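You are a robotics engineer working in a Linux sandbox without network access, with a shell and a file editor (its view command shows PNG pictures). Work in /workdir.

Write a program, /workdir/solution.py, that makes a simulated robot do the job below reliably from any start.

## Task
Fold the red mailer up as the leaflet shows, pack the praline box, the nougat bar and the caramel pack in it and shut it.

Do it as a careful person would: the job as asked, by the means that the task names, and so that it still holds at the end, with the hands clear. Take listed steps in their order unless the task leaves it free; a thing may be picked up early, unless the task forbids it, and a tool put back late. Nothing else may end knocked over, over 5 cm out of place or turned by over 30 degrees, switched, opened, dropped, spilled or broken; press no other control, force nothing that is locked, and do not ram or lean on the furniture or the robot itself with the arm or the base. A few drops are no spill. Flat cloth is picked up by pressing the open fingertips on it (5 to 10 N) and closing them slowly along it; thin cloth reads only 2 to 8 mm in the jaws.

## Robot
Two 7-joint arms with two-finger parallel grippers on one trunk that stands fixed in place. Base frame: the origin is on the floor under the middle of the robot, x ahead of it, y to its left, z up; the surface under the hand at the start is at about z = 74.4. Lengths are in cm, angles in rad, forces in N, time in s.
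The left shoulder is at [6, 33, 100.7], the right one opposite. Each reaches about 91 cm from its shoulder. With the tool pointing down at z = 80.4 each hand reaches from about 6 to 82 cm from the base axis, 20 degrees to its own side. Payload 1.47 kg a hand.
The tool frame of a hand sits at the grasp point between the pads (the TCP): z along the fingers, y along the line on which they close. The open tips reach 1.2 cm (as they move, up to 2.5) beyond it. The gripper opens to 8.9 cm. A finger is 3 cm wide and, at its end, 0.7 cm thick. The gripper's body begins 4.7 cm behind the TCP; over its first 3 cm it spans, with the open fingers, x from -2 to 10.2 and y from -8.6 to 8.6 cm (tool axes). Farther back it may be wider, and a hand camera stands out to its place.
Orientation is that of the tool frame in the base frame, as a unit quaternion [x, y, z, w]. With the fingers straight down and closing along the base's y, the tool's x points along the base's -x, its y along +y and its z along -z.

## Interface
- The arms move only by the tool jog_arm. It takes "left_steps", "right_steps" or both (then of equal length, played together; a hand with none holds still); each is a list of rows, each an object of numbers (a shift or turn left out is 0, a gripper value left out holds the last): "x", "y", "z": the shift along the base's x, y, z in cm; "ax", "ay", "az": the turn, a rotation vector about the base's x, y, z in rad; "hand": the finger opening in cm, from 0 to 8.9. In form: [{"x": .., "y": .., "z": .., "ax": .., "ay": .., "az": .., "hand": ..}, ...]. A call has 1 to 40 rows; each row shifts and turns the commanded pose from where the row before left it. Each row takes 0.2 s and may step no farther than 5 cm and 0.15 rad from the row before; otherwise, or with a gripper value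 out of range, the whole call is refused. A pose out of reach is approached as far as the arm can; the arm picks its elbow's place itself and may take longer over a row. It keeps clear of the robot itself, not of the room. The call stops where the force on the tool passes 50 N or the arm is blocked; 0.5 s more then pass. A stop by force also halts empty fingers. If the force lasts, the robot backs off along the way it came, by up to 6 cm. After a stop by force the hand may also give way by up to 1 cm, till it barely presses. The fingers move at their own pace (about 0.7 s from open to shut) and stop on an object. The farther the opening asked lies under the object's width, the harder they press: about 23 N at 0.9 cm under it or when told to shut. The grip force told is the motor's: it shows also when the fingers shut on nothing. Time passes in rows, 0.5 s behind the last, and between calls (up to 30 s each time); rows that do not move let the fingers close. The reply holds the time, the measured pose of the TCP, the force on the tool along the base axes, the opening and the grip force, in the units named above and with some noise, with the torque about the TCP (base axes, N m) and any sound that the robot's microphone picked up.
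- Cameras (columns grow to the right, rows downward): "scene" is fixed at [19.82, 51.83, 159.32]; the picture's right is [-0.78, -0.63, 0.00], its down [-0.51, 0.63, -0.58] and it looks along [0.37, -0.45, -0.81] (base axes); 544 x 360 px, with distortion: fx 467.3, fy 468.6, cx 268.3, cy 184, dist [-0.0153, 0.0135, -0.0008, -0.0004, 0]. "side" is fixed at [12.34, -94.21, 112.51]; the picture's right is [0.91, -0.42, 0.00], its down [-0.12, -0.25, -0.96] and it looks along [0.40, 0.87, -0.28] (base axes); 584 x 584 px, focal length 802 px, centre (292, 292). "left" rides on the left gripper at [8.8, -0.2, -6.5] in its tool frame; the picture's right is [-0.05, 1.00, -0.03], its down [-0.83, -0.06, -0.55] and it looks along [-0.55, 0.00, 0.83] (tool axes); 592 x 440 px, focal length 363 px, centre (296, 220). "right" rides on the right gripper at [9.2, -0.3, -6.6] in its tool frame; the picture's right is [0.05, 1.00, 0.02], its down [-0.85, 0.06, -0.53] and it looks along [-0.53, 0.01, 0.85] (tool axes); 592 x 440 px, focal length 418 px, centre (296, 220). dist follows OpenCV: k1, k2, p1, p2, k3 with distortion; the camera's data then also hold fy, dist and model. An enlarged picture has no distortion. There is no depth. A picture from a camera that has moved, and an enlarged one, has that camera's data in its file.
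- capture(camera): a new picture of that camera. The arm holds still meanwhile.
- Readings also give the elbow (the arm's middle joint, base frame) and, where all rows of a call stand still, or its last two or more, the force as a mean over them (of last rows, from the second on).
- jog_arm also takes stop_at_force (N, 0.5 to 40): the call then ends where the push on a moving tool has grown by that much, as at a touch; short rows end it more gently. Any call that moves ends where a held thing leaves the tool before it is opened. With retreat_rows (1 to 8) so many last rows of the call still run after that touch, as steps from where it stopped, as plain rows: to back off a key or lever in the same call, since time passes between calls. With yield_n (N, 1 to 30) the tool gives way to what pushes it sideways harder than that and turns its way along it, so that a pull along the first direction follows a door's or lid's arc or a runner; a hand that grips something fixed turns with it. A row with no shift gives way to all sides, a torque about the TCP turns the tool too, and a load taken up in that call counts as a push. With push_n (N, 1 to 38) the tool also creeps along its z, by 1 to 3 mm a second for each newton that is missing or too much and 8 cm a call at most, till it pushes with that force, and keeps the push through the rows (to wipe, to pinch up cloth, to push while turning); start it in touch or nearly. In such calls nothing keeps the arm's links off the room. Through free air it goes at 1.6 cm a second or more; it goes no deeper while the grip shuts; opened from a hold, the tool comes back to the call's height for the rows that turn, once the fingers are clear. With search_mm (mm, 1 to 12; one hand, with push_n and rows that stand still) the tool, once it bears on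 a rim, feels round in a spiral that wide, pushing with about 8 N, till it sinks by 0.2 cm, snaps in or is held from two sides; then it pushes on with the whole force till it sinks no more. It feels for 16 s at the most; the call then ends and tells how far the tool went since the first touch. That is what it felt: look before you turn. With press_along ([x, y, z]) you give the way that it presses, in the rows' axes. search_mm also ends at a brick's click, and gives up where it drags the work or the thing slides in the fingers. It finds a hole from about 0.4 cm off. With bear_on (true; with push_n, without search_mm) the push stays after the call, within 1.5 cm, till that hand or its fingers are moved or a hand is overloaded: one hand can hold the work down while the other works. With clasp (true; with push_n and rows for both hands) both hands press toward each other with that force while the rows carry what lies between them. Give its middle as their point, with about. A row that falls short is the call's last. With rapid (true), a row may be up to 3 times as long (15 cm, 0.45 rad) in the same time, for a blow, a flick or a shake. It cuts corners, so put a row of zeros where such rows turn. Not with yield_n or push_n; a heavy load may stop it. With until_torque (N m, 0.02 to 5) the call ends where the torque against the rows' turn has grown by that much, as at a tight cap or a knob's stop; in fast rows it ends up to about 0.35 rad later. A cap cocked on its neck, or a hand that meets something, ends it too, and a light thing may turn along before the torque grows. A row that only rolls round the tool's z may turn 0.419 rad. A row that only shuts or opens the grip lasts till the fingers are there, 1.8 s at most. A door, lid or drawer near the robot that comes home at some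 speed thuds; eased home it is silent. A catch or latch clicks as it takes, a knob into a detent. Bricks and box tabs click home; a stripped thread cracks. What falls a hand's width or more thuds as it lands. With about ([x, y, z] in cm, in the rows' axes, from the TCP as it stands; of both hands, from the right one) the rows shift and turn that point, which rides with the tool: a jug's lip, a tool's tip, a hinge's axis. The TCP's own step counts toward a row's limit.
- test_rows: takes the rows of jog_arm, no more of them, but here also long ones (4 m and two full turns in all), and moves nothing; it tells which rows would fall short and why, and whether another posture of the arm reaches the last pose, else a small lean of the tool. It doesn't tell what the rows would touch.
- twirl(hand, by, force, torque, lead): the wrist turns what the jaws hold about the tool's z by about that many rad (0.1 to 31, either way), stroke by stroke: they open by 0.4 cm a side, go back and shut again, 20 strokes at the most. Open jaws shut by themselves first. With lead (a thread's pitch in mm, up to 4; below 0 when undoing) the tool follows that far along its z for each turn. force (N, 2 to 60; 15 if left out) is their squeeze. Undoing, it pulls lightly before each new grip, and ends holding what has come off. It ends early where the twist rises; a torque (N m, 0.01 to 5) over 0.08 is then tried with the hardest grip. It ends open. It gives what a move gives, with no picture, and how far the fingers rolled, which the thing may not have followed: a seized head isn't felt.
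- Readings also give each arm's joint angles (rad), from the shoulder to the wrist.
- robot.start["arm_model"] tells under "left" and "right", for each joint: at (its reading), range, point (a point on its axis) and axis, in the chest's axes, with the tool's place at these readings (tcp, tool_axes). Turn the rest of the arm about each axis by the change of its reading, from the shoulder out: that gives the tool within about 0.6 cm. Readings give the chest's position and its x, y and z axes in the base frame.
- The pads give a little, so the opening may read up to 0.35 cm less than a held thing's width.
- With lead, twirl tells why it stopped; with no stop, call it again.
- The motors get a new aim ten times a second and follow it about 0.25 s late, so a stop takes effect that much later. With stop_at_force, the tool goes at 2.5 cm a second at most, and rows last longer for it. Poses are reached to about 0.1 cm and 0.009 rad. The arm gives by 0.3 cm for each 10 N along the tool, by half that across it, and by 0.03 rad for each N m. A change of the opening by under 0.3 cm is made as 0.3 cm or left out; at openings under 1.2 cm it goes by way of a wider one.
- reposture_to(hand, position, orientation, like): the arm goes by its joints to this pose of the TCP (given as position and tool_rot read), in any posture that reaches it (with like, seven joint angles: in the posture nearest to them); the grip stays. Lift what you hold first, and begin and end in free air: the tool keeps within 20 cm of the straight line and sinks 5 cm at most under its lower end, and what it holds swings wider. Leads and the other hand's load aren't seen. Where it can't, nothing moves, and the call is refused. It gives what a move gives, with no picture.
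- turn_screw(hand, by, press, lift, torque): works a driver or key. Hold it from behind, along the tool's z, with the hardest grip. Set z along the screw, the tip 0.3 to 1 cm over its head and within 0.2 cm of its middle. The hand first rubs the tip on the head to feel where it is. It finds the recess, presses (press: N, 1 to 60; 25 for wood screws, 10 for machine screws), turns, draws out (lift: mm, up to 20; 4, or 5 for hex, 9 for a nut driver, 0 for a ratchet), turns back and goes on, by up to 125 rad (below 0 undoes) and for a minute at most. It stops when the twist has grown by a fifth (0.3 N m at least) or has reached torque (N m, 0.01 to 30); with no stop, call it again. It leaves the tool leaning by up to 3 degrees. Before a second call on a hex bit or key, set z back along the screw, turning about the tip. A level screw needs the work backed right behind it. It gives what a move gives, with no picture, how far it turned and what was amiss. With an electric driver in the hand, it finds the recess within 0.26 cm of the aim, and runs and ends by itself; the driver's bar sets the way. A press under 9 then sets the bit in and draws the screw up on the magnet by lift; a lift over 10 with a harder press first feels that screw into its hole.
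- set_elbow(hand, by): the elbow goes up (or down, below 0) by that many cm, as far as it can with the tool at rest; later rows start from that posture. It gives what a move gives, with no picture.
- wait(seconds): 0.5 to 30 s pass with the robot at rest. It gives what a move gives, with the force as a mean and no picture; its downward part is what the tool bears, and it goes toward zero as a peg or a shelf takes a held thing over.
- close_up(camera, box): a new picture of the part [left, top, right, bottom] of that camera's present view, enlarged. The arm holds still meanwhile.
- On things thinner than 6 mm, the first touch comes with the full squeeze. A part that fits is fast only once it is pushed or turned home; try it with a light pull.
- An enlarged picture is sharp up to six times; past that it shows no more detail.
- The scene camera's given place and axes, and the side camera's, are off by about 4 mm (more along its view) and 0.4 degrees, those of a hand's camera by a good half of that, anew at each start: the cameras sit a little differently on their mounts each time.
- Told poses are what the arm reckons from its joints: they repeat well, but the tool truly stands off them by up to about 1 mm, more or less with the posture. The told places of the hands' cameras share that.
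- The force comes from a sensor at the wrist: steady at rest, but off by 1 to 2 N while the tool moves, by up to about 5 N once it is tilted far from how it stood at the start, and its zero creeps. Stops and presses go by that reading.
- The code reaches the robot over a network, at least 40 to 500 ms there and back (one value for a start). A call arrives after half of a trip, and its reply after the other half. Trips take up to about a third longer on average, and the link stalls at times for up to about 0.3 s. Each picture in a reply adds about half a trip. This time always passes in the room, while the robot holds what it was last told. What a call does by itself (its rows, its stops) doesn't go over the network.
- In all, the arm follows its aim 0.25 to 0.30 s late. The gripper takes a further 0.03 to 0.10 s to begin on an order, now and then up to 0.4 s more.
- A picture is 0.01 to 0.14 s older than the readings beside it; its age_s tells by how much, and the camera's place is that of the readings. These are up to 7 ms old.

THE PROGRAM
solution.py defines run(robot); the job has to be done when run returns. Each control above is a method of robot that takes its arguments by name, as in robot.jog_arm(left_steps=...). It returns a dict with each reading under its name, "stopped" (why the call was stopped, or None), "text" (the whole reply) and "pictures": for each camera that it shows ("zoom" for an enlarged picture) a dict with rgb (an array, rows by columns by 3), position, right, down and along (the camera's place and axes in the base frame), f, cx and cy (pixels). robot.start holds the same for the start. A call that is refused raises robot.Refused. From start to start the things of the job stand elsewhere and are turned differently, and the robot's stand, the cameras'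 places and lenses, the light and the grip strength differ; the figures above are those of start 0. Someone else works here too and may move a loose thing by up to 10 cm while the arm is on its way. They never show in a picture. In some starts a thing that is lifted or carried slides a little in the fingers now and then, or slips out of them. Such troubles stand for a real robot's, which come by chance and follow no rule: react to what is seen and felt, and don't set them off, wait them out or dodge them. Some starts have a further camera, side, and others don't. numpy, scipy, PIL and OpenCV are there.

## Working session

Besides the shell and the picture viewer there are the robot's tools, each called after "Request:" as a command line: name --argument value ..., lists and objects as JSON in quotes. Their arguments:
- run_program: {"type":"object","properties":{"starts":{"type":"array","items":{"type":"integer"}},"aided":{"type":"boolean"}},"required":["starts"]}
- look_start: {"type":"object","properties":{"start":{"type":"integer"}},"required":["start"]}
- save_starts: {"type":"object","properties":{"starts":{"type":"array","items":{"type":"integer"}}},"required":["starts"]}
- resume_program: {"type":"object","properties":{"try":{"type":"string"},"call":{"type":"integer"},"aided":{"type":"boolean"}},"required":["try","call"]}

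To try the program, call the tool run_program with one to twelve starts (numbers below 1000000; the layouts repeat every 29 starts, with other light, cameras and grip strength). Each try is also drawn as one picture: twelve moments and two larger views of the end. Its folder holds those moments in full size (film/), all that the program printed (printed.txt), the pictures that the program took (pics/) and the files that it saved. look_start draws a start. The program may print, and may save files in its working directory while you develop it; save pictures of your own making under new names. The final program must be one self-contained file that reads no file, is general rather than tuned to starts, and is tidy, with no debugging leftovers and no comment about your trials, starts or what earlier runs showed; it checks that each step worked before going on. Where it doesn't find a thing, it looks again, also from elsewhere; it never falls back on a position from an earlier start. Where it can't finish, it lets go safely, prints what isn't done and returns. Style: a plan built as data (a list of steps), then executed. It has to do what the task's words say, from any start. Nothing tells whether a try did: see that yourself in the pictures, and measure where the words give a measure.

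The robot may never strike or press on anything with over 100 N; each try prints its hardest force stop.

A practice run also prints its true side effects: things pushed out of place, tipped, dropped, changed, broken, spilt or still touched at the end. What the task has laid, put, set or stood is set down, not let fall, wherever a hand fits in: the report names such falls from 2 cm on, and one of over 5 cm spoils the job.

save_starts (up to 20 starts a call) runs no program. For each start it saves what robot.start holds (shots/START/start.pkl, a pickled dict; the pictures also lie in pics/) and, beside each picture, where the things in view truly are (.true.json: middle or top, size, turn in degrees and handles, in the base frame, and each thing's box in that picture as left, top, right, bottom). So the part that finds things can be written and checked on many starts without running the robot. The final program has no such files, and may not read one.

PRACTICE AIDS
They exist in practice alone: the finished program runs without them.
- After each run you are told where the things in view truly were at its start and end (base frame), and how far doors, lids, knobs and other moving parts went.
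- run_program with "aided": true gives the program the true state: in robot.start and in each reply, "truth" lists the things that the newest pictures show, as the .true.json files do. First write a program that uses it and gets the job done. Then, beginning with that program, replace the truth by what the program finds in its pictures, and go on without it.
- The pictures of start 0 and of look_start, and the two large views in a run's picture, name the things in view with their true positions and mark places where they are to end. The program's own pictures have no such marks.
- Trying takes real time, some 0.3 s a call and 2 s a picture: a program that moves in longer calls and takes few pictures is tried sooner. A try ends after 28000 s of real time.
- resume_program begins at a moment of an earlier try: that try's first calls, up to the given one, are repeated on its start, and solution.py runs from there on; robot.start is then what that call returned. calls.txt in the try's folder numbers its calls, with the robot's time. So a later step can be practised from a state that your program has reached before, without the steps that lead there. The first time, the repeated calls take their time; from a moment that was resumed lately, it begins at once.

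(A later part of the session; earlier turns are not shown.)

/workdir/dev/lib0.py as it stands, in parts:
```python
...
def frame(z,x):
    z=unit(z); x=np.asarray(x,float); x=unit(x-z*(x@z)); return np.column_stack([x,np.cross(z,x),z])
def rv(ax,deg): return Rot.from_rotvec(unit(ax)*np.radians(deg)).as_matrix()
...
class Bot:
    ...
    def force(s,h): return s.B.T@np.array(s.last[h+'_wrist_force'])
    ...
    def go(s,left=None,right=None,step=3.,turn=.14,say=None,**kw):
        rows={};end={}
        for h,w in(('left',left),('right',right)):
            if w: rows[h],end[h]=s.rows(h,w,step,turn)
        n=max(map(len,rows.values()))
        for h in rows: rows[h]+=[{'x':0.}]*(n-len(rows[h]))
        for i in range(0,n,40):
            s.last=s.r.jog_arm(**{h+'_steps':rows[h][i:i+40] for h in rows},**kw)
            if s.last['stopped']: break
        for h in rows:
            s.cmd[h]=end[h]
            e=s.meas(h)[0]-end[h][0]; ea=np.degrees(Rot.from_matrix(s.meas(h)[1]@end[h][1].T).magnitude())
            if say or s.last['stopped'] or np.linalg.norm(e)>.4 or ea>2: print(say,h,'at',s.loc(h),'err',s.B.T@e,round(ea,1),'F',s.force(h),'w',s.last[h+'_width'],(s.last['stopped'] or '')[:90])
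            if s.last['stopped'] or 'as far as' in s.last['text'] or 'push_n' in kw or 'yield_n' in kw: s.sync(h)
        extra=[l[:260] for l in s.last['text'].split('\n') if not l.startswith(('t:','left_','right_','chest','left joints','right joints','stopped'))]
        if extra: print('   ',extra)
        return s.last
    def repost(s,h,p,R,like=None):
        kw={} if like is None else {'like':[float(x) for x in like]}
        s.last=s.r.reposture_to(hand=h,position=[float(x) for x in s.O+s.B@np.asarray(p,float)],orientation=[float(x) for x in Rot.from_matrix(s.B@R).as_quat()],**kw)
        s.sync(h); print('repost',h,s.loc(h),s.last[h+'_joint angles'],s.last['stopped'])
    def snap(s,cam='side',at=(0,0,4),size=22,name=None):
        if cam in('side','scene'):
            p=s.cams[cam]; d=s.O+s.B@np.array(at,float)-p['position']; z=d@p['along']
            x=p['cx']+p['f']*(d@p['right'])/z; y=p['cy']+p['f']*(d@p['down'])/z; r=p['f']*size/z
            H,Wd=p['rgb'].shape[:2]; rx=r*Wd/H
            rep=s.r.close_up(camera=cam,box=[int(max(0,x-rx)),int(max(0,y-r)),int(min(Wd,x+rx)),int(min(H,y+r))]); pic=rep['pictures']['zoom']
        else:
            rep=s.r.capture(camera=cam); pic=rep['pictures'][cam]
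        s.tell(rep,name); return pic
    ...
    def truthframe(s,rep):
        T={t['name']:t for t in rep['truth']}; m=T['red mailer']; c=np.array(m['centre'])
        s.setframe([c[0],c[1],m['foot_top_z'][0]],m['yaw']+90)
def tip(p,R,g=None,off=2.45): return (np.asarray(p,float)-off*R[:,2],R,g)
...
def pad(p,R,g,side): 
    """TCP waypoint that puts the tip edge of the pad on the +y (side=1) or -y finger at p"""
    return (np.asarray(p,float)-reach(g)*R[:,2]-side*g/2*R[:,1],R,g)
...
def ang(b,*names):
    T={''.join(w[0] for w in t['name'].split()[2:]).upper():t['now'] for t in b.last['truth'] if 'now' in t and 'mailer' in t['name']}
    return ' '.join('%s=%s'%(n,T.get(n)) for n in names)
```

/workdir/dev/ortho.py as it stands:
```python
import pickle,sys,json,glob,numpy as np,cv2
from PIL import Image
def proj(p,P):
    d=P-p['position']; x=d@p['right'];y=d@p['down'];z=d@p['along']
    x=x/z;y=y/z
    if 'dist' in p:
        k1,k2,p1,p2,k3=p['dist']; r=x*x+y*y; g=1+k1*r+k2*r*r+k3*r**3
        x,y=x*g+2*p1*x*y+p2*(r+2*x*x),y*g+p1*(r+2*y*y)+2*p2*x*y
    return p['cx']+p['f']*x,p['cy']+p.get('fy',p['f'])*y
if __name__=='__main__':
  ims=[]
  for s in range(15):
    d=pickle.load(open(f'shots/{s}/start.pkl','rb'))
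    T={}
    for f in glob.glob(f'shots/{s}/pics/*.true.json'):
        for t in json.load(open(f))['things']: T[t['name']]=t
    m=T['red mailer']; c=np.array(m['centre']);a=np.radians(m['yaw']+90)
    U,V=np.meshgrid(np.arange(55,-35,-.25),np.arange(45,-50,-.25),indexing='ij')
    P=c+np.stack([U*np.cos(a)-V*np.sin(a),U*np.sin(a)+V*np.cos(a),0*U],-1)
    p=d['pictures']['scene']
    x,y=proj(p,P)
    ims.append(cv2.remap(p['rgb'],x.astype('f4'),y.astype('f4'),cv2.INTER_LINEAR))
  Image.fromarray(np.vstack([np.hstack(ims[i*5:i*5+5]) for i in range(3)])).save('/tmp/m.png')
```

Request:
resume_program --try "008_start0" --call 23 --aided true

```text
start 0: the program ran to its end; ended at 133 s after 19 calls; force stops 0; side effects: sweets box is still touched; picture: runs/009_start0/film.png
truly, at the start (base frame, cm): red mailer middle [42.8, 3.3, 74.5], turned -87.0 degrees; praline box middle [51.5, -40.5, 75.2], turned -27.0 degrees; red mailer inside top [43.2, 3.3, 74.7], turned -87.0 degrees; nougat bar middle [48.7, -27.8, 75.1], turned -26.0 degrees; caramel pack middle [35.9, -27.1, 75.2], turned 119.0 degrees; red mailer front wall middle [33.5, 2.8, 74.5], turned to 0.0 degrees (shut 90.0, open 0.0); red mailer left front ear middle [32.9, 14.4, 74.5], turned to -0.0 degrees (shut 90.0, open 0.0); red mailer left outer wall middle [42.1, 16.1, 74.5], turned to -0.0 degrees (shut 90.0, open 0.0); red mailer back wall middle [52.1, 3.8, 74.5], turned to -0.0 degrees (shut 90.0, open 0.0); red mailer right front ear middle [34.2, -8.8, 74.5], turned to -0.0 degrees (shut 90.0, open 0.0); red mailer right outer wall middle [43.5, -9.5, 74.5], turned to -0.0 degrees (shut 90.0, open 0.0); red mailer left wall top middle [41.9, 19.9, 74.5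], turned to 0.0 degrees (shut 90.0, open 0.0); red mailer left back ear middle [51.4, 15.4, 74.5], turned to 0.0 degrees (shut 90.0, open 0.0); red mailer right wall top middle [43.7, -13.3, 74.5], turned to 0.0 degrees (shut 90.0, open 0.0); red mailer right back ear middle [52.6, -7.8, 74.5], turned to 0.0 degrees (shut 90.0, open 0.0); red mailer left inner wall middle [41.7, 23.6, 74.5], turned to 0.0 degrees (shut 90.0, open 0.0)
truly, at the end (base frame, cm): red mailer middle [42.9, 3.4, 74.5], turned -87.0 degrees; praline box middle [51.5, -40.5, 75.2], turned -27.0 degrees; red mailer inside top [43.3, 3.4, 74.7], turned -87.0 degrees; nougat bar middle [48.7, -27.8, 75.1], turned -26.0 degrees; caramel pack middle [35.9, -27.1, 75.2], turned 119.0 degrees; red mailer left front ear middle [33.2, 11.3, 77.1], turned to 102.8 degrees (shut 90.0, open 0.0); red mailer right outer wall middle [43.6, -9.4, 74.5], turned to 0.0 degrees (shut 90.0, open 0.0); red mailer right wall top middle [43.8, -13.2, 74.5], turned to -0.0 degrees (shut 90.0, open 0.0); red mailer front wall middle [33.6, 2.9, 74.5], turned to 0.0 degrees (shut 90.0, open 0.0); red mailer right back ear middle [52.7, -7.7, 74.5], turned to 0.0 degrees (shut 90.0, open 0.0); red mailer right front ear middle [34.3, -8.7, 74.5], turned to 0.0 degrees (shut 90.0, open 0.0); red mailer left outer wall middle [42.2, 16.2, 74.5], turned to 0.0 degrees (shut 90.0, open 0.0); red mailer back wall middle [52.2, 3.9, 74.5], turned to 0.0 degrees (shut 90.0, open 0.0); red mailer left wall top middle [41.9, 20.0, 74.5], turned to -0.0 degrees (shut 90.0, open 0.0); red mailer right inner wall middle [44.0, -16.9, 74.5], turned to -0.0 degrees (shut 90.0, open 0.0); red mailer left inner wall middle [41.7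, 23.7, 74.5], turned to -0.0 degrees (shut 90.0, open 0.0)
truly, parts that move: red mailer front wall turns from 90 (shut) to 0 (open) degrees: 0 at the start, 0 to 0.2 on the way, 0 at the end; red mailer left front ear turns from 90 (shut) to 0 (open) degrees: -0 at the start, -0 to 172 on the way, 102.8 at the end; red mailer left outer wall turns from 90 (shut) to 0 (open) degrees: -0 at the start, -0 to -0 on the way, 0 at the end; red mailer back wall turns from 90 (shut) to 0 (open) degrees: -0 at the start, -0 to -0 on the way, 0 at the end; red mailer right front ear turns from 90 (shut) to 0 (open) degrees: -0 at the start, -0 to -0 on the way, 0 at the end; red mailer right outer wall turns from 90 (shut) to 0 (open) degrees: -0 at the start, -0 to -0 on the way, 0 at the end; red mailer left wall top turns from 90 (shut) to 0 (open) degrees: 0 at the start, 0 to 0 on the way, -0 at the end; red mailer left back ear turns from 90 (shut) to 0 (open) degrees: 0 at the start, 0 to 0 on the way, 0 at the end
0 [-8.97  5.46  3.02] [0.03 0.6  0.2 ] LFE=141.6
   rest LFE=75.8
0 [-8.97  5.42  3.03] [-0.06  0.7   0.2 ] LFE=141.9
   rest LFE=78.2
30 [-8.93  5.44  3.01] [0.14 0.79 0.5 ] LFE=142.0
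held [-8.93  5.47  3.02] [0.25 0.99 0.6 ] LFE=141.8
   rest LFE=84.4
2 [-8.9   4.4   2.02] [-0.29  0.22  1.5 ] LFE=159.3
   rest LFE=91.8
1.3 [-8.93  4.41  1.22] [0.05 2.9  1.2 ] LFE=168.5
   rest LFE=97.8
0.8 [-8.92  4.47  0.91] [-0.18  4.12  3.7 ] LFE=172.0
   rest LFE=101.4
0.6 [-8.9   4.53  0.88] [-2.54  4.94  8.  ] LFE=172.0
   rest LFE=102.9
```

```bash
cd /workdir; cat > /tmp/a.py <<'E'
import sys; sys.path.insert(0,'dev')
from ortho import *
ims=[]
for s in range(15):
    d=pickle.load(open(f'shots/{s}/start.pkl','rb'))
    T={}
    for f in glob.glob(f'shots/{s}/pics/*.true.json'):
        for t in json.load(open(f))['things']: T[t['name']]=t
    z=T['red mailer']['centre'][2]; r=1/3
    X,Y=np.meshgrid(np.arange(105,10,-r),np.arange(70,-50,-r),indexing='ij')
    p=d['pictures']['scene']; x,y=proj(p,np.stack([X,Y,z+0*X],-1))
    im=cv2.remap(p['rgb'],x.astype('f4'),y.astype('f4'),cv2.INTER_LINEAR)
    for u in range(20,101,10):
        for v in range(-40,61,10): cv2.circle(im,(int((70-v)/r),int((105-u)/r)),3 if (u,v)==(40,0) else 1,(0,255,255),-1)
    for sy in(33,-33): cv2.circle(im,(int((70-sy)/r),int((105-6)/r)),int(70/r),(255,255,255),1)
    cv2.putText(im,str(s),(3,15),0,.6,(255,255,0),2)
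    ims.append(im)
Image.fromarray(np.vstack([np.hstack(ims[i*5:i*5+5]) for i in range(3)])).save('/tmp/m.png')
E
python3 /tmp/a.py
cat > dev/e2.py <<'E'
def run(robot):
    b=Bot(robot); b.cams=robot.start['pictures']; b.truthframe(robot.start)
    def st(a): print(a,b.force('left').round(1),ang(b,'FW'),end='; ')
    Rr=rv(U,15)@frame(-W,-V); Rl=rv(U,-20)@rv(V,-3.5)@frame(-W,-V); g=8.5; sd=int(np.sign(-Rl[0,1]))
    b.repost('right',(8,-25,20),rv(U,15)@frame(-W,U))
    b.go(left=[pad((-14,4,20),Rl,g,sd),pad((-14,4,2),Rl,g,sd)])
    Rr=rv(V,-15)@frame(-W,U)
    b.go(right=[tip((12,-6,10),Rr,0),tip((12,-6,1.5),Rr,0)])
    b.go(right=[tip((12,-6,0),Rr,0)],step=.15,stop_at_force=4)
    b.go(right=[(None,None)]*3,push_n=25,bear_on=True)
    z=.5
    L=6.9
    def arc(a): 
        a=np.radians(a); return pad((-5.9-(L-.45)*np.cos(a),4,z+(L-.45)*np.sin(a)),Rl,g,sd)
    b.go(left=[pad((-14,4,z),Rl,g,sd)])
    for a in (0,5,15,30,45,60):
        b.go(left=[arc(a)],step=.3); st(a)
    b.go(left=[pad((-5.9,4,4.),Rl,g,sd)],step=1); st(90)
    b.go(left=[pad((-2.5,4,3.5),Rl,g,sd),pad((-.5,4,1.6),Rl,g,sd)],step=1); st(170)
    b.last=robot.wait(seconds=5)
    b.go(left=[pad((-2.5,4,3.5),Rl,g,sd),pad((-10,4,4),Rl,g,sd)],step=1.5); st('rest')
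E
sed -i "s/if say or s.last\['stopped'\] or np.linalg.norm(e)>.4 or ea>2:/if say or ('stop_at_force' not in kw and (s.last['stopped'] or np.linalg.norm(e)>.6 or ea>2)):/" dev/lib0.py
cat dev/lib0.py dev/e2.py > solution.py
```

```text
(no output)
```

View /tmp/m.png

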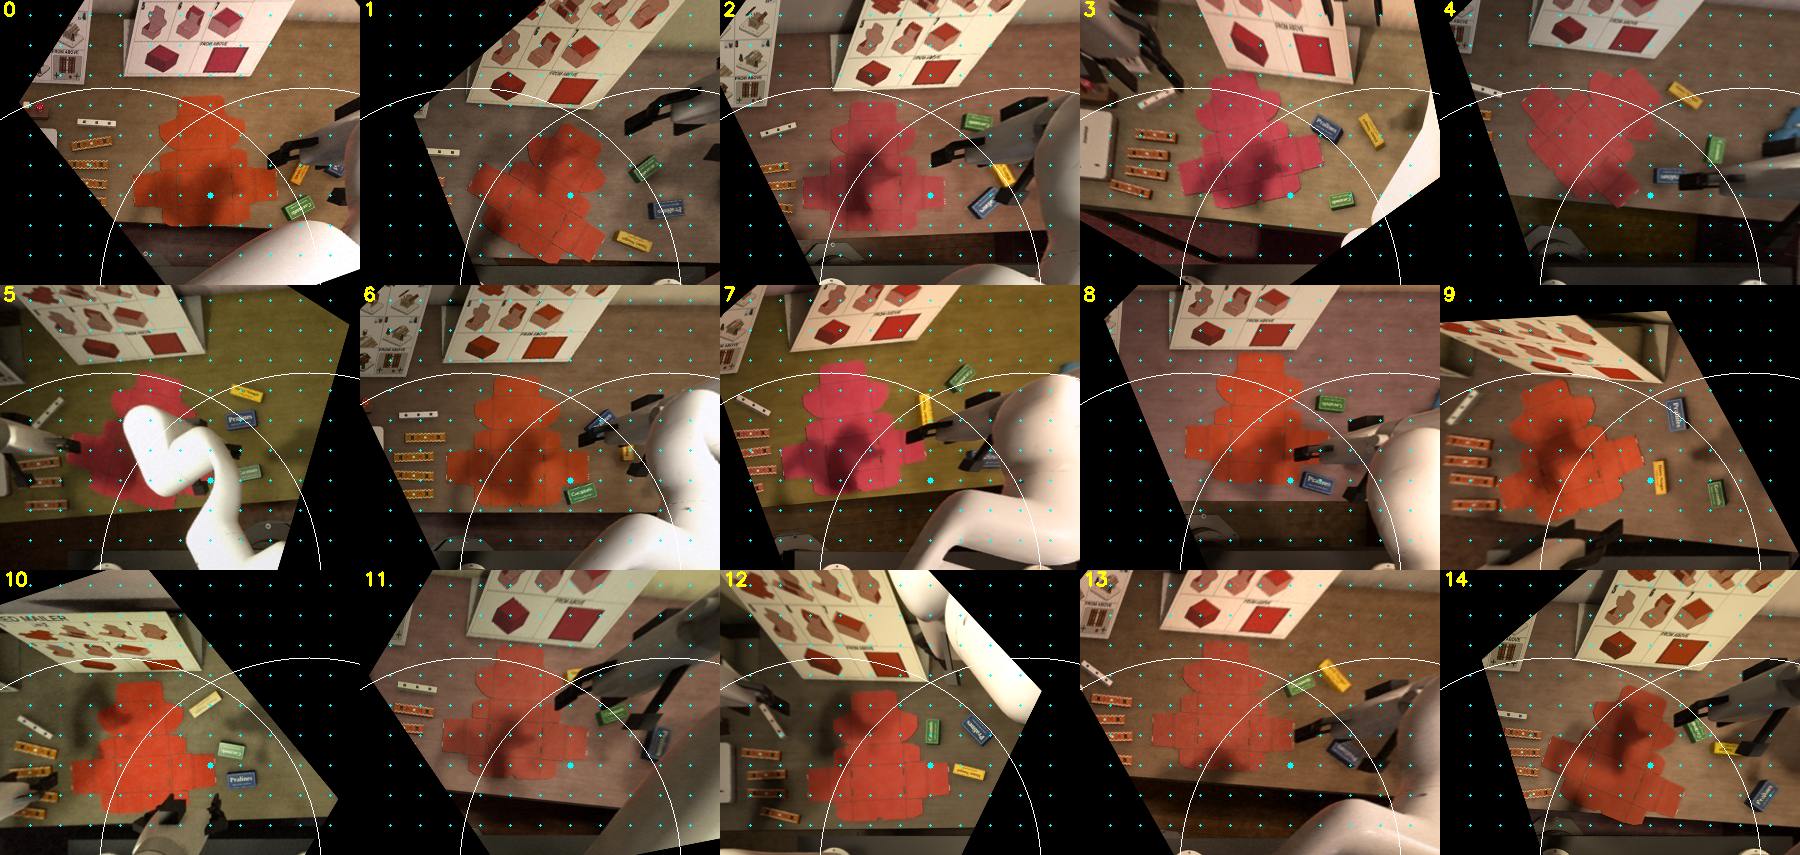

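Request:
run_program --starts '[1,2,12,14]' --aided true

```text
start 1: the program ran to its end; ended at 35 s after 16 calls; force stops 0; side effects: sweets box back is still touched; picture: runs/010_start1/film.png
truly, at the start (base frame, cm): red mailer middle [34.1, 10.9, 74.7], turned -120.0 degrees; praline box middle [35.2, -31.4, 75.3], turned 97.0 degrees; red mailer inside top [34.4, 10.7, 74.8], turned -120.0 degrees; nougat bar middle [24.6, -20.0, 75.4], turned 69.0 degrees; caramel pack middle [48.3, -24.3, 75.3], turned 127.0 degrees; red mailer back wall middle [42.2, 6.2, 74.7], turned to -0.0 degrees (shut 90.0, open 0.0); red mailer left back ear middle [47.9, 16.3, 74.7], turned to 0.0 degrees (shut 90.0, open 0.0); red mailer lid middle [50.1, 1.5, 74.7], turned to -0.0 degrees (shut 90.0, open 0.0); red mailer left lid wing middle [55.5, 10.8, 74.7], turned to 0.0 degrees (shut 90.0, open 0.0); red mailer left outer wall middle [40.6, 21.9, 74.7], turned to -0.0 degrees (shut 90.0, open 0.0); red mailer right lid wing middle [44.6, -7.8, 74.7], turned to 0.0 degrees (shut 90.0, open 0.0); red mailer left wall top middle [42.5, 25.2, 74.7], turned to 0.0 degrees (shut 90.0, open 0.0); red mailer right back ear middle [36.1, -3.8, 74.7], turned to 0.0 degrees (shut 90.0, open 0.0); red mailer left inner wall middle [44.4, 28.4, 74.7], turned to 0.0 degrees (shut 90.0, open 0.0); red mailer tuck flap middle [57.7, -3.0, 74.7], turned to -0.0 degrees (shut 90.0, open 0.0); red mailer front wall middle [26.1, 15.6, 74.7], turned to 0.0 degrees (shut 90.0, open 0.0)
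truly, at the end (base frame, cm): red mailer middle [34.5, 11.0, 74.7], turned -121.0 degrees; praline box middle [35.2, -31.4, 75.3], turned 97.0 degrees; red mailer inside top [34.8, 10.8, 74.8], turned -121.0 degrees; nougat bar middle [24.6, -20.0, 75.4], turned 69.0 degrees; caramel pack middle [48.3, -24.3, 75.3], turned 127.0 degrees; red mailer right back ear middle [36.4, -3.7, 74.7], turned to 0.1 degrees (shut 90.0, open 0.0); red mailer back wall middle [42.5, 6.2, 74.7], turned to -0.0 degrees (shut 90.0, open 0.0); red mailer front wall middle [26.5, 15.8, 74.7], turned to 1.0 degrees (shut 90.0, open 0.0); red mailer right lid wing middle [44.9, -7.8, 74.7], turned to 0.1 degrees (shut 90.0, open 0.0); red mailer left front ear middle [32.5, 25.7, 74.7], turned to -0.0 degrees (shut 90.0, open 0.0); red mailer lid middle [50.4, 1.5, 74.7], turned to 0.0 degrees (shut 90.0, open 0.0); red mailer left outer wall middle [41.0, 22.0, 74.7], turned to 0.3 degrees (shut 90.0, open 0.0); red mailer right outer wall middle [27.9, 0.0, 74.7], turned to 0.4 degrees (shut 90.0, open 0.0); red mailer left wall top middle [43.0, 25.3, 74.7], turned to -0.0 degrees (shut 90.0, open 0.0); red mailer right wall top middle [26.0, -3.2, 74.7], turned to -0.0 degrees (shut 90.0, open 0.0); red mailer right front ear middle [20.6, 5.8, 74.7], turned to 0.0 degrees (shut 90.0, open 0.0)
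truly, parts that move: red mailer back wall turns from 90 (shut) to 0 (open) degrees: -0 at the start, -0 to 3.7 on the way, -0 at the end; red mailer left back ear turns from 90 (shut) to 0 (open) degrees: 0 at the start, 0 to 0 on the way, 0 at the end; red mailer lid turns from 90 (shut) to 0 (open) degrees: -0 at the start, -0 to 0.1 on the way, 0 at the end; red mailer left lid wing turns from 90 (shut) to 0 (open) degrees: 0 at the start, 0 to 0 on the way, 0 at the end; red mailer left outer wall turns from 90 (shut) to 0 (open) degrees: -0 at the start, -0 to 0.4 on the way, 0.3 at the end; red mailer right lid wing turns from 90 (shut) to 0 (open) degrees: 0 at the start, 0 to 0.1 on the way, 0.1 at the end; red mailer left wall top turns from 90 (shut) to 0 (open) degrees: 0 at the start, 0 to 0 on the way, -0 at the end; red mailer right back ear turns from 90 (shut) to 0 (open) degrees: 0 at the start, 0 to 0.1 on the way, 0.1 at the end
repost right [  8.   -25.01  20.01] [-0.192, -1.089, 0.672, 2.793, 0.834, 1.237, 0.489] None
0 [-4.   0.1  5.3] FW=-0.0; 5 [-2.9  0.9  0.7] FW=0.1; 15 [-2.9  0.6  0.2] FW=1.3; 30 [-0.8 -0.   0.5] FW=1.0; 45 [-0.8 -0.1  0.2] FW=1.0; 60 [-0.6  0.1  0.9] FW=1.0; 90 [-0.3 -0.1  0.6] FW=1.0; 170 [-0.4 -0.2  0.5] FW=1.0; rest [-0.3  0.2  0.8] FW=1.0;

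start 2: the program ran to its end; ended at 38 s after 16 calls; force stops 0; side effects: sweets box back is still touched; picture: runs/010_start2/film.png
truly, at the start (base frame, cm): red mailer middle [40.9, 18.4, 74.5], turned -90.0 degrees; praline box middle [37.1, -18.7, 75.1], turned 132.0 degrees; red mailer inside top [41.3, 18.4, 74.6], turned -90.0 degrees; nougat bar middle [48.2, -23.3, 75.1], turned -150.0 degrees; caramel pack middle [63.7, -15.8, 75.1], turned 79.0 degrees; red mailer back wall middle [50.2, 18.4, 74.5], turned to -0.0 degrees (shut 90.0, open 0.0); red mailer front wall middle [31.5, 18.4, 74.5], turned to 0.0 degrees (shut 90.0, open 0.0); red mailer left outer wall middle [40.9, 31.2, 74.5], turned to -0.0 degrees (shut 90.0, open 0.0); red mailer left back ear middle [50.1, 30.0, 74.5], turned to 0.0 degrees (shut 90.0, open 0.0); red mailer right outer wall middle [40.8, 5.6, 74.5], turned to -0.0 degrees (shut 90.0, open 0.0); red mailer left front ear middle [31.7, 30.0, 74.5], turned to -0.0 degrees (shut 90.0, open 0.0); red mailer left wall top middle [40.9, 35.0, 74.5], turned to 0.0 degrees (shut 90.0, open 0.0); red mailer right back ear middle [50.1, 6.7, 74.5], turned to 0.0 degrees (shut 90.0, open 0.0); red mailer right front ear middle [31.6, 6.8, 74.5], turned to -0.0 degrees (shut 90.0, open 0.0); red mailer lid middle [59.4, 18.3, 74.5], turned to -0.0 degrees (shut 90.0, open 0.0); red mailer right wall top middle [40.8, 1.8, 74.5], turned to 0.0 degrees (shut 90.0, open 0.0)
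truly, at the end (base frame, cm): red mailer middle [41.3, 18.6, 74.5], turned -90.0 degrees; praline box middle [37.1, -18.7, 75.1], turned 132.0 degrees; red mailer inside top [41.7, 18.6, 74.6], turned -90.0 degrees; nougat bar middle [48.2, -23.3, 75.1], turned -150.0 degrees; caramel pack middle [63.7, -15.8, 75.1], turned 79.0 degrees; red mailer right back ear middle [50.6, 7.0, 74.5], turned to 0.1 degrees (shut 90.0, open 0.0); red mailer back wall middle [50.7, 18.6, 74.5], turned to -0.0 degrees (shut 90.0, open 0.0); red mailer front wall middle [32.0, 18.6, 74.5], turned to -0.0 degrees (shut 90.0, open 0.0); red mailer right lid wing middle [59.9, 7.9, 74.5], turned to 0.1 degrees (shut 90.0, open 0.0); red mailer left front ear middle [32.1, 30.2, 74.5], turned to 0.0 degrees (shut 90.0, open 0.0); red mailer lid middle [59.9, 18.7, 74.5], turned to 0.0 degrees (shut 90.0, open 0.0); red mailer left outer wall middle [41.3, 31.4, 74.5], turned to 0.0 degrees (shut 90.0, open 0.0); red mailer right outer wall middle [41.4, 5.8, 74.5], turned to 0.0 degrees (shut 90.0, open 0.0); red mailer left wall top middle [41.3, 35.2, 74.5], turned to -0.0 degrees (shut 90.0, open 0.0); red mailer right wall top middle [41.4, 2.0, 74.5], turned to -0.0 degrees (shut 90.0, open 0.0); red mailer right front ear middle [32.1, 7.0, 74.5], turned to 0.0 degrees (shut 90.0, open 0.0)
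truly, parts that move: red mailer back wall turns from 90 (shut) to 0 (open) degrees: -0 at the start, -0 to -0 on the way, -0 at the end; red mailer front wall turns from 90 (shut) to 0 (open) degrees: 0 at the start, 0 to 0 on the way, -0 at the end; red mailer left outer wall turns from 90 (shut) to 0 (open) degrees: -0 at the start, -0 to -0 on the way, 0 at the end; red mailer left back ear turns from 90 (shut) to 0 (open) degrees: 0 at the start, 0 to 0 on the way, 0 at the end; red mailer right outer wall turns from 90 (shut) to 0 (open) degrees: -0 at the start, -0 to -0 on the way, 0 at the end; red mailer left front ear turns from 90 (shut) to 0 (open) degrees: -0 at the start, -0 to -0 on the way, 0 at the end; red mailer left wall top turns from 90 (shut) to 0 (open) degrees: 0 at the start, 0 to 0 on the way, -0 at the end; red mailer right back ear turns from 90 (shut) to 0 (open) degrees: 0 at the start, 0 to 0.1 on the way, 0.1 at the end
repost right [  8.05 -24.98  20.02] [0.773, 0.063, -0.312, 2.08, 0.321, 0.909, 0.279] None
0 [-0.9 -1.5  2.5] FW=-0.0; 5 [ 0.  -0.3  0.4] FW=-0.0; 15 [-0.1 -0.7  0.4] FW=-0.0; 30 [-0.3 -0.8  0.5] FW=-0.0; 45 [-0.1 -0.6  0.4] FW=-0.0; 60 [-0.3 -0.8  0.4] FW=-0.0; 90 [-0.1 -0.8  0.2] FW=-0.0; 170 [-0.1 -0.9  0.7] FW=-0.0; rest [-0.1 -0.9  0.5] FW=-0.0;

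start 12: the program ran to its end; ended at 44 s after 16 calls; force stops 0; side effects: sweets box back is still touched; picture: runs/010_start12/film.png
truly, at the start (base frame, cm): red mailer middle [34.3, 18.2, 74.8], turned -87.0 degrees; praline box middle [51.4, -15.2, 75.5], turned 44.0 degrees; red mailer inside top [34.7, 18.2, 75.0], turned -87.0 degrees; nougat bar middle [37.4, -12.7, 75.4], turned 76.0 degrees; caramel pack middle [50.8, -0.5, 75.4], turned -3.0 degrees; red mailer left back ear middle [42.9, 30.2, 74.8], turned to 0.0 degrees (shut 90.0, open 0.0); red mailer left lid wing middle [52.3, 29.9, 74.8], turned to 0.0 degrees (shut 90.0, open 0.0); red mailer back wall middle [43.6, 18.6, 74.8], turned to -0.0 degrees (shut 90.0, open 0.0); red mailer lid middle [52.8, 19.1, 74.8], turned to -0.0 degrees (shut 90.0, open 0.0); red mailer left outer wall middle [33.7, 31.0, 74.8], turned to -0.0 degrees (shut 90.0, open 0.0); red mailer left wall top middle [33.5, 34.7, 74.8], turned to 0.0 degrees (shut 90.0, open 0.0); red mailer left inner wall middle [33.3, 38.5, 74.8], turned to 0.0 degrees (shut 90.0, open 0.0); red mailer tuck flap middle [61.6, 19.5, 74.8], turned to -0.0 degrees (shut 90.0, open 0.0); red mailer left front ear middle [24.5, 29.3, 74.8], turned to -0.0 degrees (shut 90.0, open 0.0); red mailer right back ear middle [44.1, 7.0, 74.8], turned to 0.0 degrees (shut 90.0, open 0.0); red mailer right lid wing middle [53.4, 8.3, 74.8], turned to 0.0 degrees (shut 90.0, open 0.0)
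truly, at the end (base frame, cm): red mailer middle [34.7, 18.5, 74.8], turned -87.0 degrees; praline box middle [51.4, -15.2, 75.5], turned 44.0 degrees; red mailer inside top [35.1, 18.5, 75.0], turned -87.0 degrees; nougat bar middle [37.4, -12.7, 75.4], turned 76.0 degrees; caramel pack middle [50.8, -0.5, 75.4], turned -3.0 degrees; red mailer right back ear middle [44.5, 7.4, 74.8], turned to 0.1 degrees (shut 90.0, open 0.0); red mailer back wall middle [44.0, 19.0, 74.8], turned to -0.0 degrees (shut 90.0, open 0.0); red mailer right lid wing middle [53.8, 8.8, 74.8], turned to 0.1 degrees (shut 90.0, open 0.0); red mailer lid middle [53.2, 19.5, 74.8], turned to 0.0 degrees (shut 90.0, open 0.0); red mailer front wall middle [25.4, 18.0, 74.8], turned to -0.0 degrees (shut 90.0, open 0.0); red mailer left front ear middle [24.8, 29.6, 74.8], turned to 0.0 degrees (shut 90.0, open 0.0); red mailer right outer wall middle [35.4, 5.7, 74.8], turned to 0.0 degrees (shut 90.0, open 0.0); red mailer left outer wall middle [34.0, 31.3, 74.8], turned to 0.0 degrees (shut 90.0, open 0.0); red mailer right wall top middle [35.6, 1.9, 74.8], turned to -0.0 degrees (shut 90.0, open 0.0); red mailer left wall top middle [33.8, 35.1, 74.8], turned to -0.0 degrees (shut 90.0, open 0.0); red mailer tuck flap middle [62.0, 20.0, 74.8], turned to -0.0 degrees (shut 90.0, open 0.0)
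truly, parts that move: red mailer left back ear turns from 90 (shut) to 0 (open) degrees: 0 at the start, 0 to 0 on the way, 0 at the end; red mailer left lid wing turns from 90 (shut) to 0 (open) degrees: 0 at the start, 0 to 0 on the way, 0 at the end; red mailer back wall turns from 90 (shut) to 0 (open) degrees: -0 at the start, -0 to -0 on the way, -0 at the end; red mailer lid turns from 90 (shut) to 0 (open) degrees: -0 at the start, -0 to -0 on the way, 0 at the end; red mailer left outer wall turns from 90 (shut) to 0 (open) degrees: -0 at the start, -0 to -0 on the way, 0 at the end; red mailer left wall top turns from 90 (shut) to 0 (open) degrees: 0 at the start, 0 to 0 on the way, -0 at the end; red mailer left inner wall turns from 90 (shut) to 0 (open) degrees: 0 at the start, 0 to 0 on the way, 0 at the end; red mailer tuck flap turns from 90 (shut) to 0 (open) degrees: -0 at the start, -0 to -0 on the way, -0 at the end
repost right [  7.96 -25.03  19.95] [0.298, -0.089, 0.22, 2.239, 0.328, 0.897, 0.272] None
None left at [-9.76  4.58  8.5 ] err [0.08 0.02 4.98] 0.1 F [ 0.54 -1.13 -0.7 ] w 8.48 
    ['left hand out of reach, approached as far as the arm can: row 17 (row 17: joint 2, 4 at its end (1 is at the shoulder); short by 2.0 cm and 0.0 rad)']
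None left at [-9.77  4.62  8.35] err [0.07 0.06 6.33] 0.1 F [ 0.65 -1.04 -0.9 ] w 8.48 
    ['left hand out of reach, approached as far as the arm can: row 1 (row 1: joint 2, 4 at its end (1 is at the shoulder); short by 2.0 cm and 0.0 rad)']
None left at [-9.25  4.64  6.38] err [-1.06  0.09  4.36] 0.3 F [ 0.44 -1.12 -0.9 ] w 8.48 
    ["left hand out of reach, approached as far as the arm can: row 8 (row 8: the arm would meet the robot's body; short by 0.4 cm and 0.0 rad)"]
0 [ 0.4 -1.1 -0.9] FW=0.0; None left at [-9.25  4.63  6.39] err [-1.08  0.08  3.81] 0.3 F [ 0.55 -1.03 -1.  ] w 8.48 
5 [ 0.5 -1.  -1. ] FW=-0.0; None left at [-9.02  4.57  7.45] err [-1.05  0.01  3.76] 0.3 F [ 0.52 -1.53 -0.9 ] w 8.48 
15 [ 0.5 -1.5 -0.9] FW=-0.0; None left at [-8.38  4.62  9.  ] err [-1.05  0.07  3.75] 0.3 F [ 0.74 -1.24 -1.  ] w 8.48 
30 [ 0.7 -1.2 -1. ] FW=-0.0; None left at [-7.35  4.65 10.3 ] err [-1.04  0.1   3.72] 0.3 F [ 0.43 -1.32 -0.8 ] w 8.48 
45 [ 0.4 -1.3 -0.8] FW=-0.0; None left at [-6.01  4.63 11.32] err [-1.04  0.08  3.71] 0.3 F [ 0.54 -1.23 -1.  ] w 8.48 
60 [ 0.5 -1.2 -1. ] FW=-0.0; None left at [-2.73  4.63  9.25] err [-0.99  0.08  3.73] 0.3 F [ 0.74 -1.14 -0.8 ] w 8.48 
90 [ 0.7 -1.1 -0.8] FW=-0.0; None left at [2.65 4.64 6.86] err [-1.01  0.08  3.74] 0.3 F [ 0.54 -1.23 -0.8 ] w 8.48 
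170 [ 0.5 -1.2 -0.8] FW=-0.0; None left at [-6.89  4.56  9.27] err [-1.05  0.    3.75] 0.3 F [ 0.63 -1.33 -0.6 ] w 8.48 
rest [ 0.6 -1.3 -0.6] FW=-0.0;

start 14: the program ran to its end; ended at 43 s after 16 calls; force stops 0; side effects: sweets box back is still touched; picture: runs/010_start14/film.png
truly, at the start (base frame, cm): red mailer middle [36.1, 13.7, 74.6], turned -112.0 degrees; praline box middle [29.7, -34.5, 75.4], turned -36.0 degrees; red mailer inside top [36.4, 13.5, 74.8], turned -112.0 degrees; nougat bar middle [44.9, -24.4, 75.3], turned 84.0 degrees; caramel pack middle [51.7, -12.7, 75.3], turned 26.0 degrees; red mailer back wall middle [44.8, 10.2, 74.6], turned to -0.0 degrees (shut 90.0, open 0.0); red mailer lid middle [53.3, 6.8, 74.6], turned to -0.0 degrees (shut 90.0, open 0.0); red mailer left back ear middle [48.9, 21.1, 74.6], turned to 0.0 degrees (shut 90.0, open 0.0); red mailer right back ear middle [40.3, -0.6, 74.6], turned to 0.0 degrees (shut 90.0, open 0.0); red mailer left lid wing middle [57.3, 16.8, 74.6], turned to 0.0 degrees (shut 90.0, open 0.0); red mailer left outer wall middle [40.8, 25.6, 74.6], turned to -0.0 degrees (shut 90.0, open 0.0); red mailer right lid wing middle [49.3, -3.2, 74.6], turned to 0.0 degrees (shut 90.0, open 0.0); red mailer right outer wall middle [31.3, 1.8, 74.6], turned to -0.0 degrees (shut 90.0, open 0.0); red mailer left wall top middle [42.2, 29.1, 74.6], turned to 0.0 degrees (shut 90.0, open 0.0); red mailer front wall middle [27.4, 17.1, 74.6], turned to 0.0 degrees (shut 90.0, open 0.0); red mailer tuck flap middle [61.5, 3.6, 74.6], turned to -0.0 degrees (shut 90.0, open 0.0)
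truly, at the end (base frame, cm): red mailer middle [36.4, 13.8, 74.6], turned -112.0 degrees; praline box middle [29.7, -34.5, 75.4], turned -36.0 degrees; red mailer inside top [36.8, 13.7, 74.8], turned -112.0 degrees; nougat bar middle [44.9, -24.4, 75.3], turned 84.0 degrees; caramel pack middle [51.7, -12.7, 75.3], turned 26.0 degrees; red mailer right back ear middle [40.7, -0.4, 74.6], turned to 0.1 degrees (shut 90.0, open 0.0); red mailer back wall middle [45.1, 10.3, 74.6], turned to -0.0 degrees (shut 90.0, open 0.0); red mailer front wall middle [27.8, 17.3, 74.7], turned to 0.9 degrees (shut 90.0, open 0.0); red mailer right lid wing middle [49.7, -3.1, 74.6], turned to 0.1 degrees (shut 90.0, open 0.0); red mailer left front ear middle [32.2, 28.1, 74.7], turned to -0.0 degrees (shut 90.0, open 0.0); red mailer lid middle [53.6, 6.9, 74.6], turned to 0.0 degrees (shut 90.0, open 0.0); red mailer left outer wall middle [41.2, 25.7, 74.7], turned to 0.3 degrees (shut 90.0, open 0.0); red mailer right outer wall middle [31.7, 1.9, 74.7], turned to 0.3 degrees (shut 90.0, open 0.0); red mailer left wall top middle [42.6, 29.2, 74.7], turned to -0.0 degrees (shut 90.0, open 0.0); red mailer right wall top middle [30.3, -1.6, 74.7], turned to -0.0 degrees (shut 90.0, open 0.0); red mailer right front ear middle [23.5, 6.5, 74.7], turned to 0.0 degrees (shut 90.0, open 0.0)
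truly, parts that move: red mailer back wall turns from 90 (shut) to 0 (open) degrees: -0 at the start, -0 to 4.4 on the way, -0 at the end; red mailer lid turns from 90 (shut) to 0 (open) degrees: -0 at the start, -0 to -0 on the way, 0 at the end; red mailer left back ear turns from 90 (shut) to 0 (open) degrees: 0 at the start, 0 to 0 on the way, 0 at the end; red mailer right back ear turns from 90 (shut) to 0 (open) degrees: 0 at the start, 0 to 0.1 on the way, 0.1 at the end; red mailer left lid wing turns from 90 (shut) to 0 (open) degrees: 0 at the start, 0 to 0 on the way, 0 at the end; red mailer left outer wall turns from 90 (shut) to 0 (open) degrees: -0 at the start, -0 to 0.4 on the way, 0.3 at the end; red mailer right lid wing turns from 90 (shut) to 0 (open) degrees: 0 at the start, 0 to 0.1 on the way, 0.1 at the end; red mailer right outer wall turns from 90 (shut) to 0 (open) degrees: -0 at the start, -0 to 0.7 on the way, 0.3 at the end
repost right [  8.08 -25.01  20.  ] [-0.227, -0.721, 0.696, 2.632, 0.747, 1.035, 0.384] None
0 [-2.2  1.2  1.2] FW=-0.0; 5 [-2.4  1.1 -0.2] FW=0.2; 15 [-2.5  0.9 -0.6] FW=1.6; 30 [ 0.   0.  -0.4] FW=0.9; 45 [ 0.2 -0.1 -0.1] FW=0.9; 60 [-0.1 -0.1 -0.1] FW=0.9; 90 [ 0.2 -0.1 -0.3] FW=0.9; 170 [ 0.2 -0.1 -0.2] FW=0.9; rest [ 0.5  0.1 -0.2] FW=0.9;
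```

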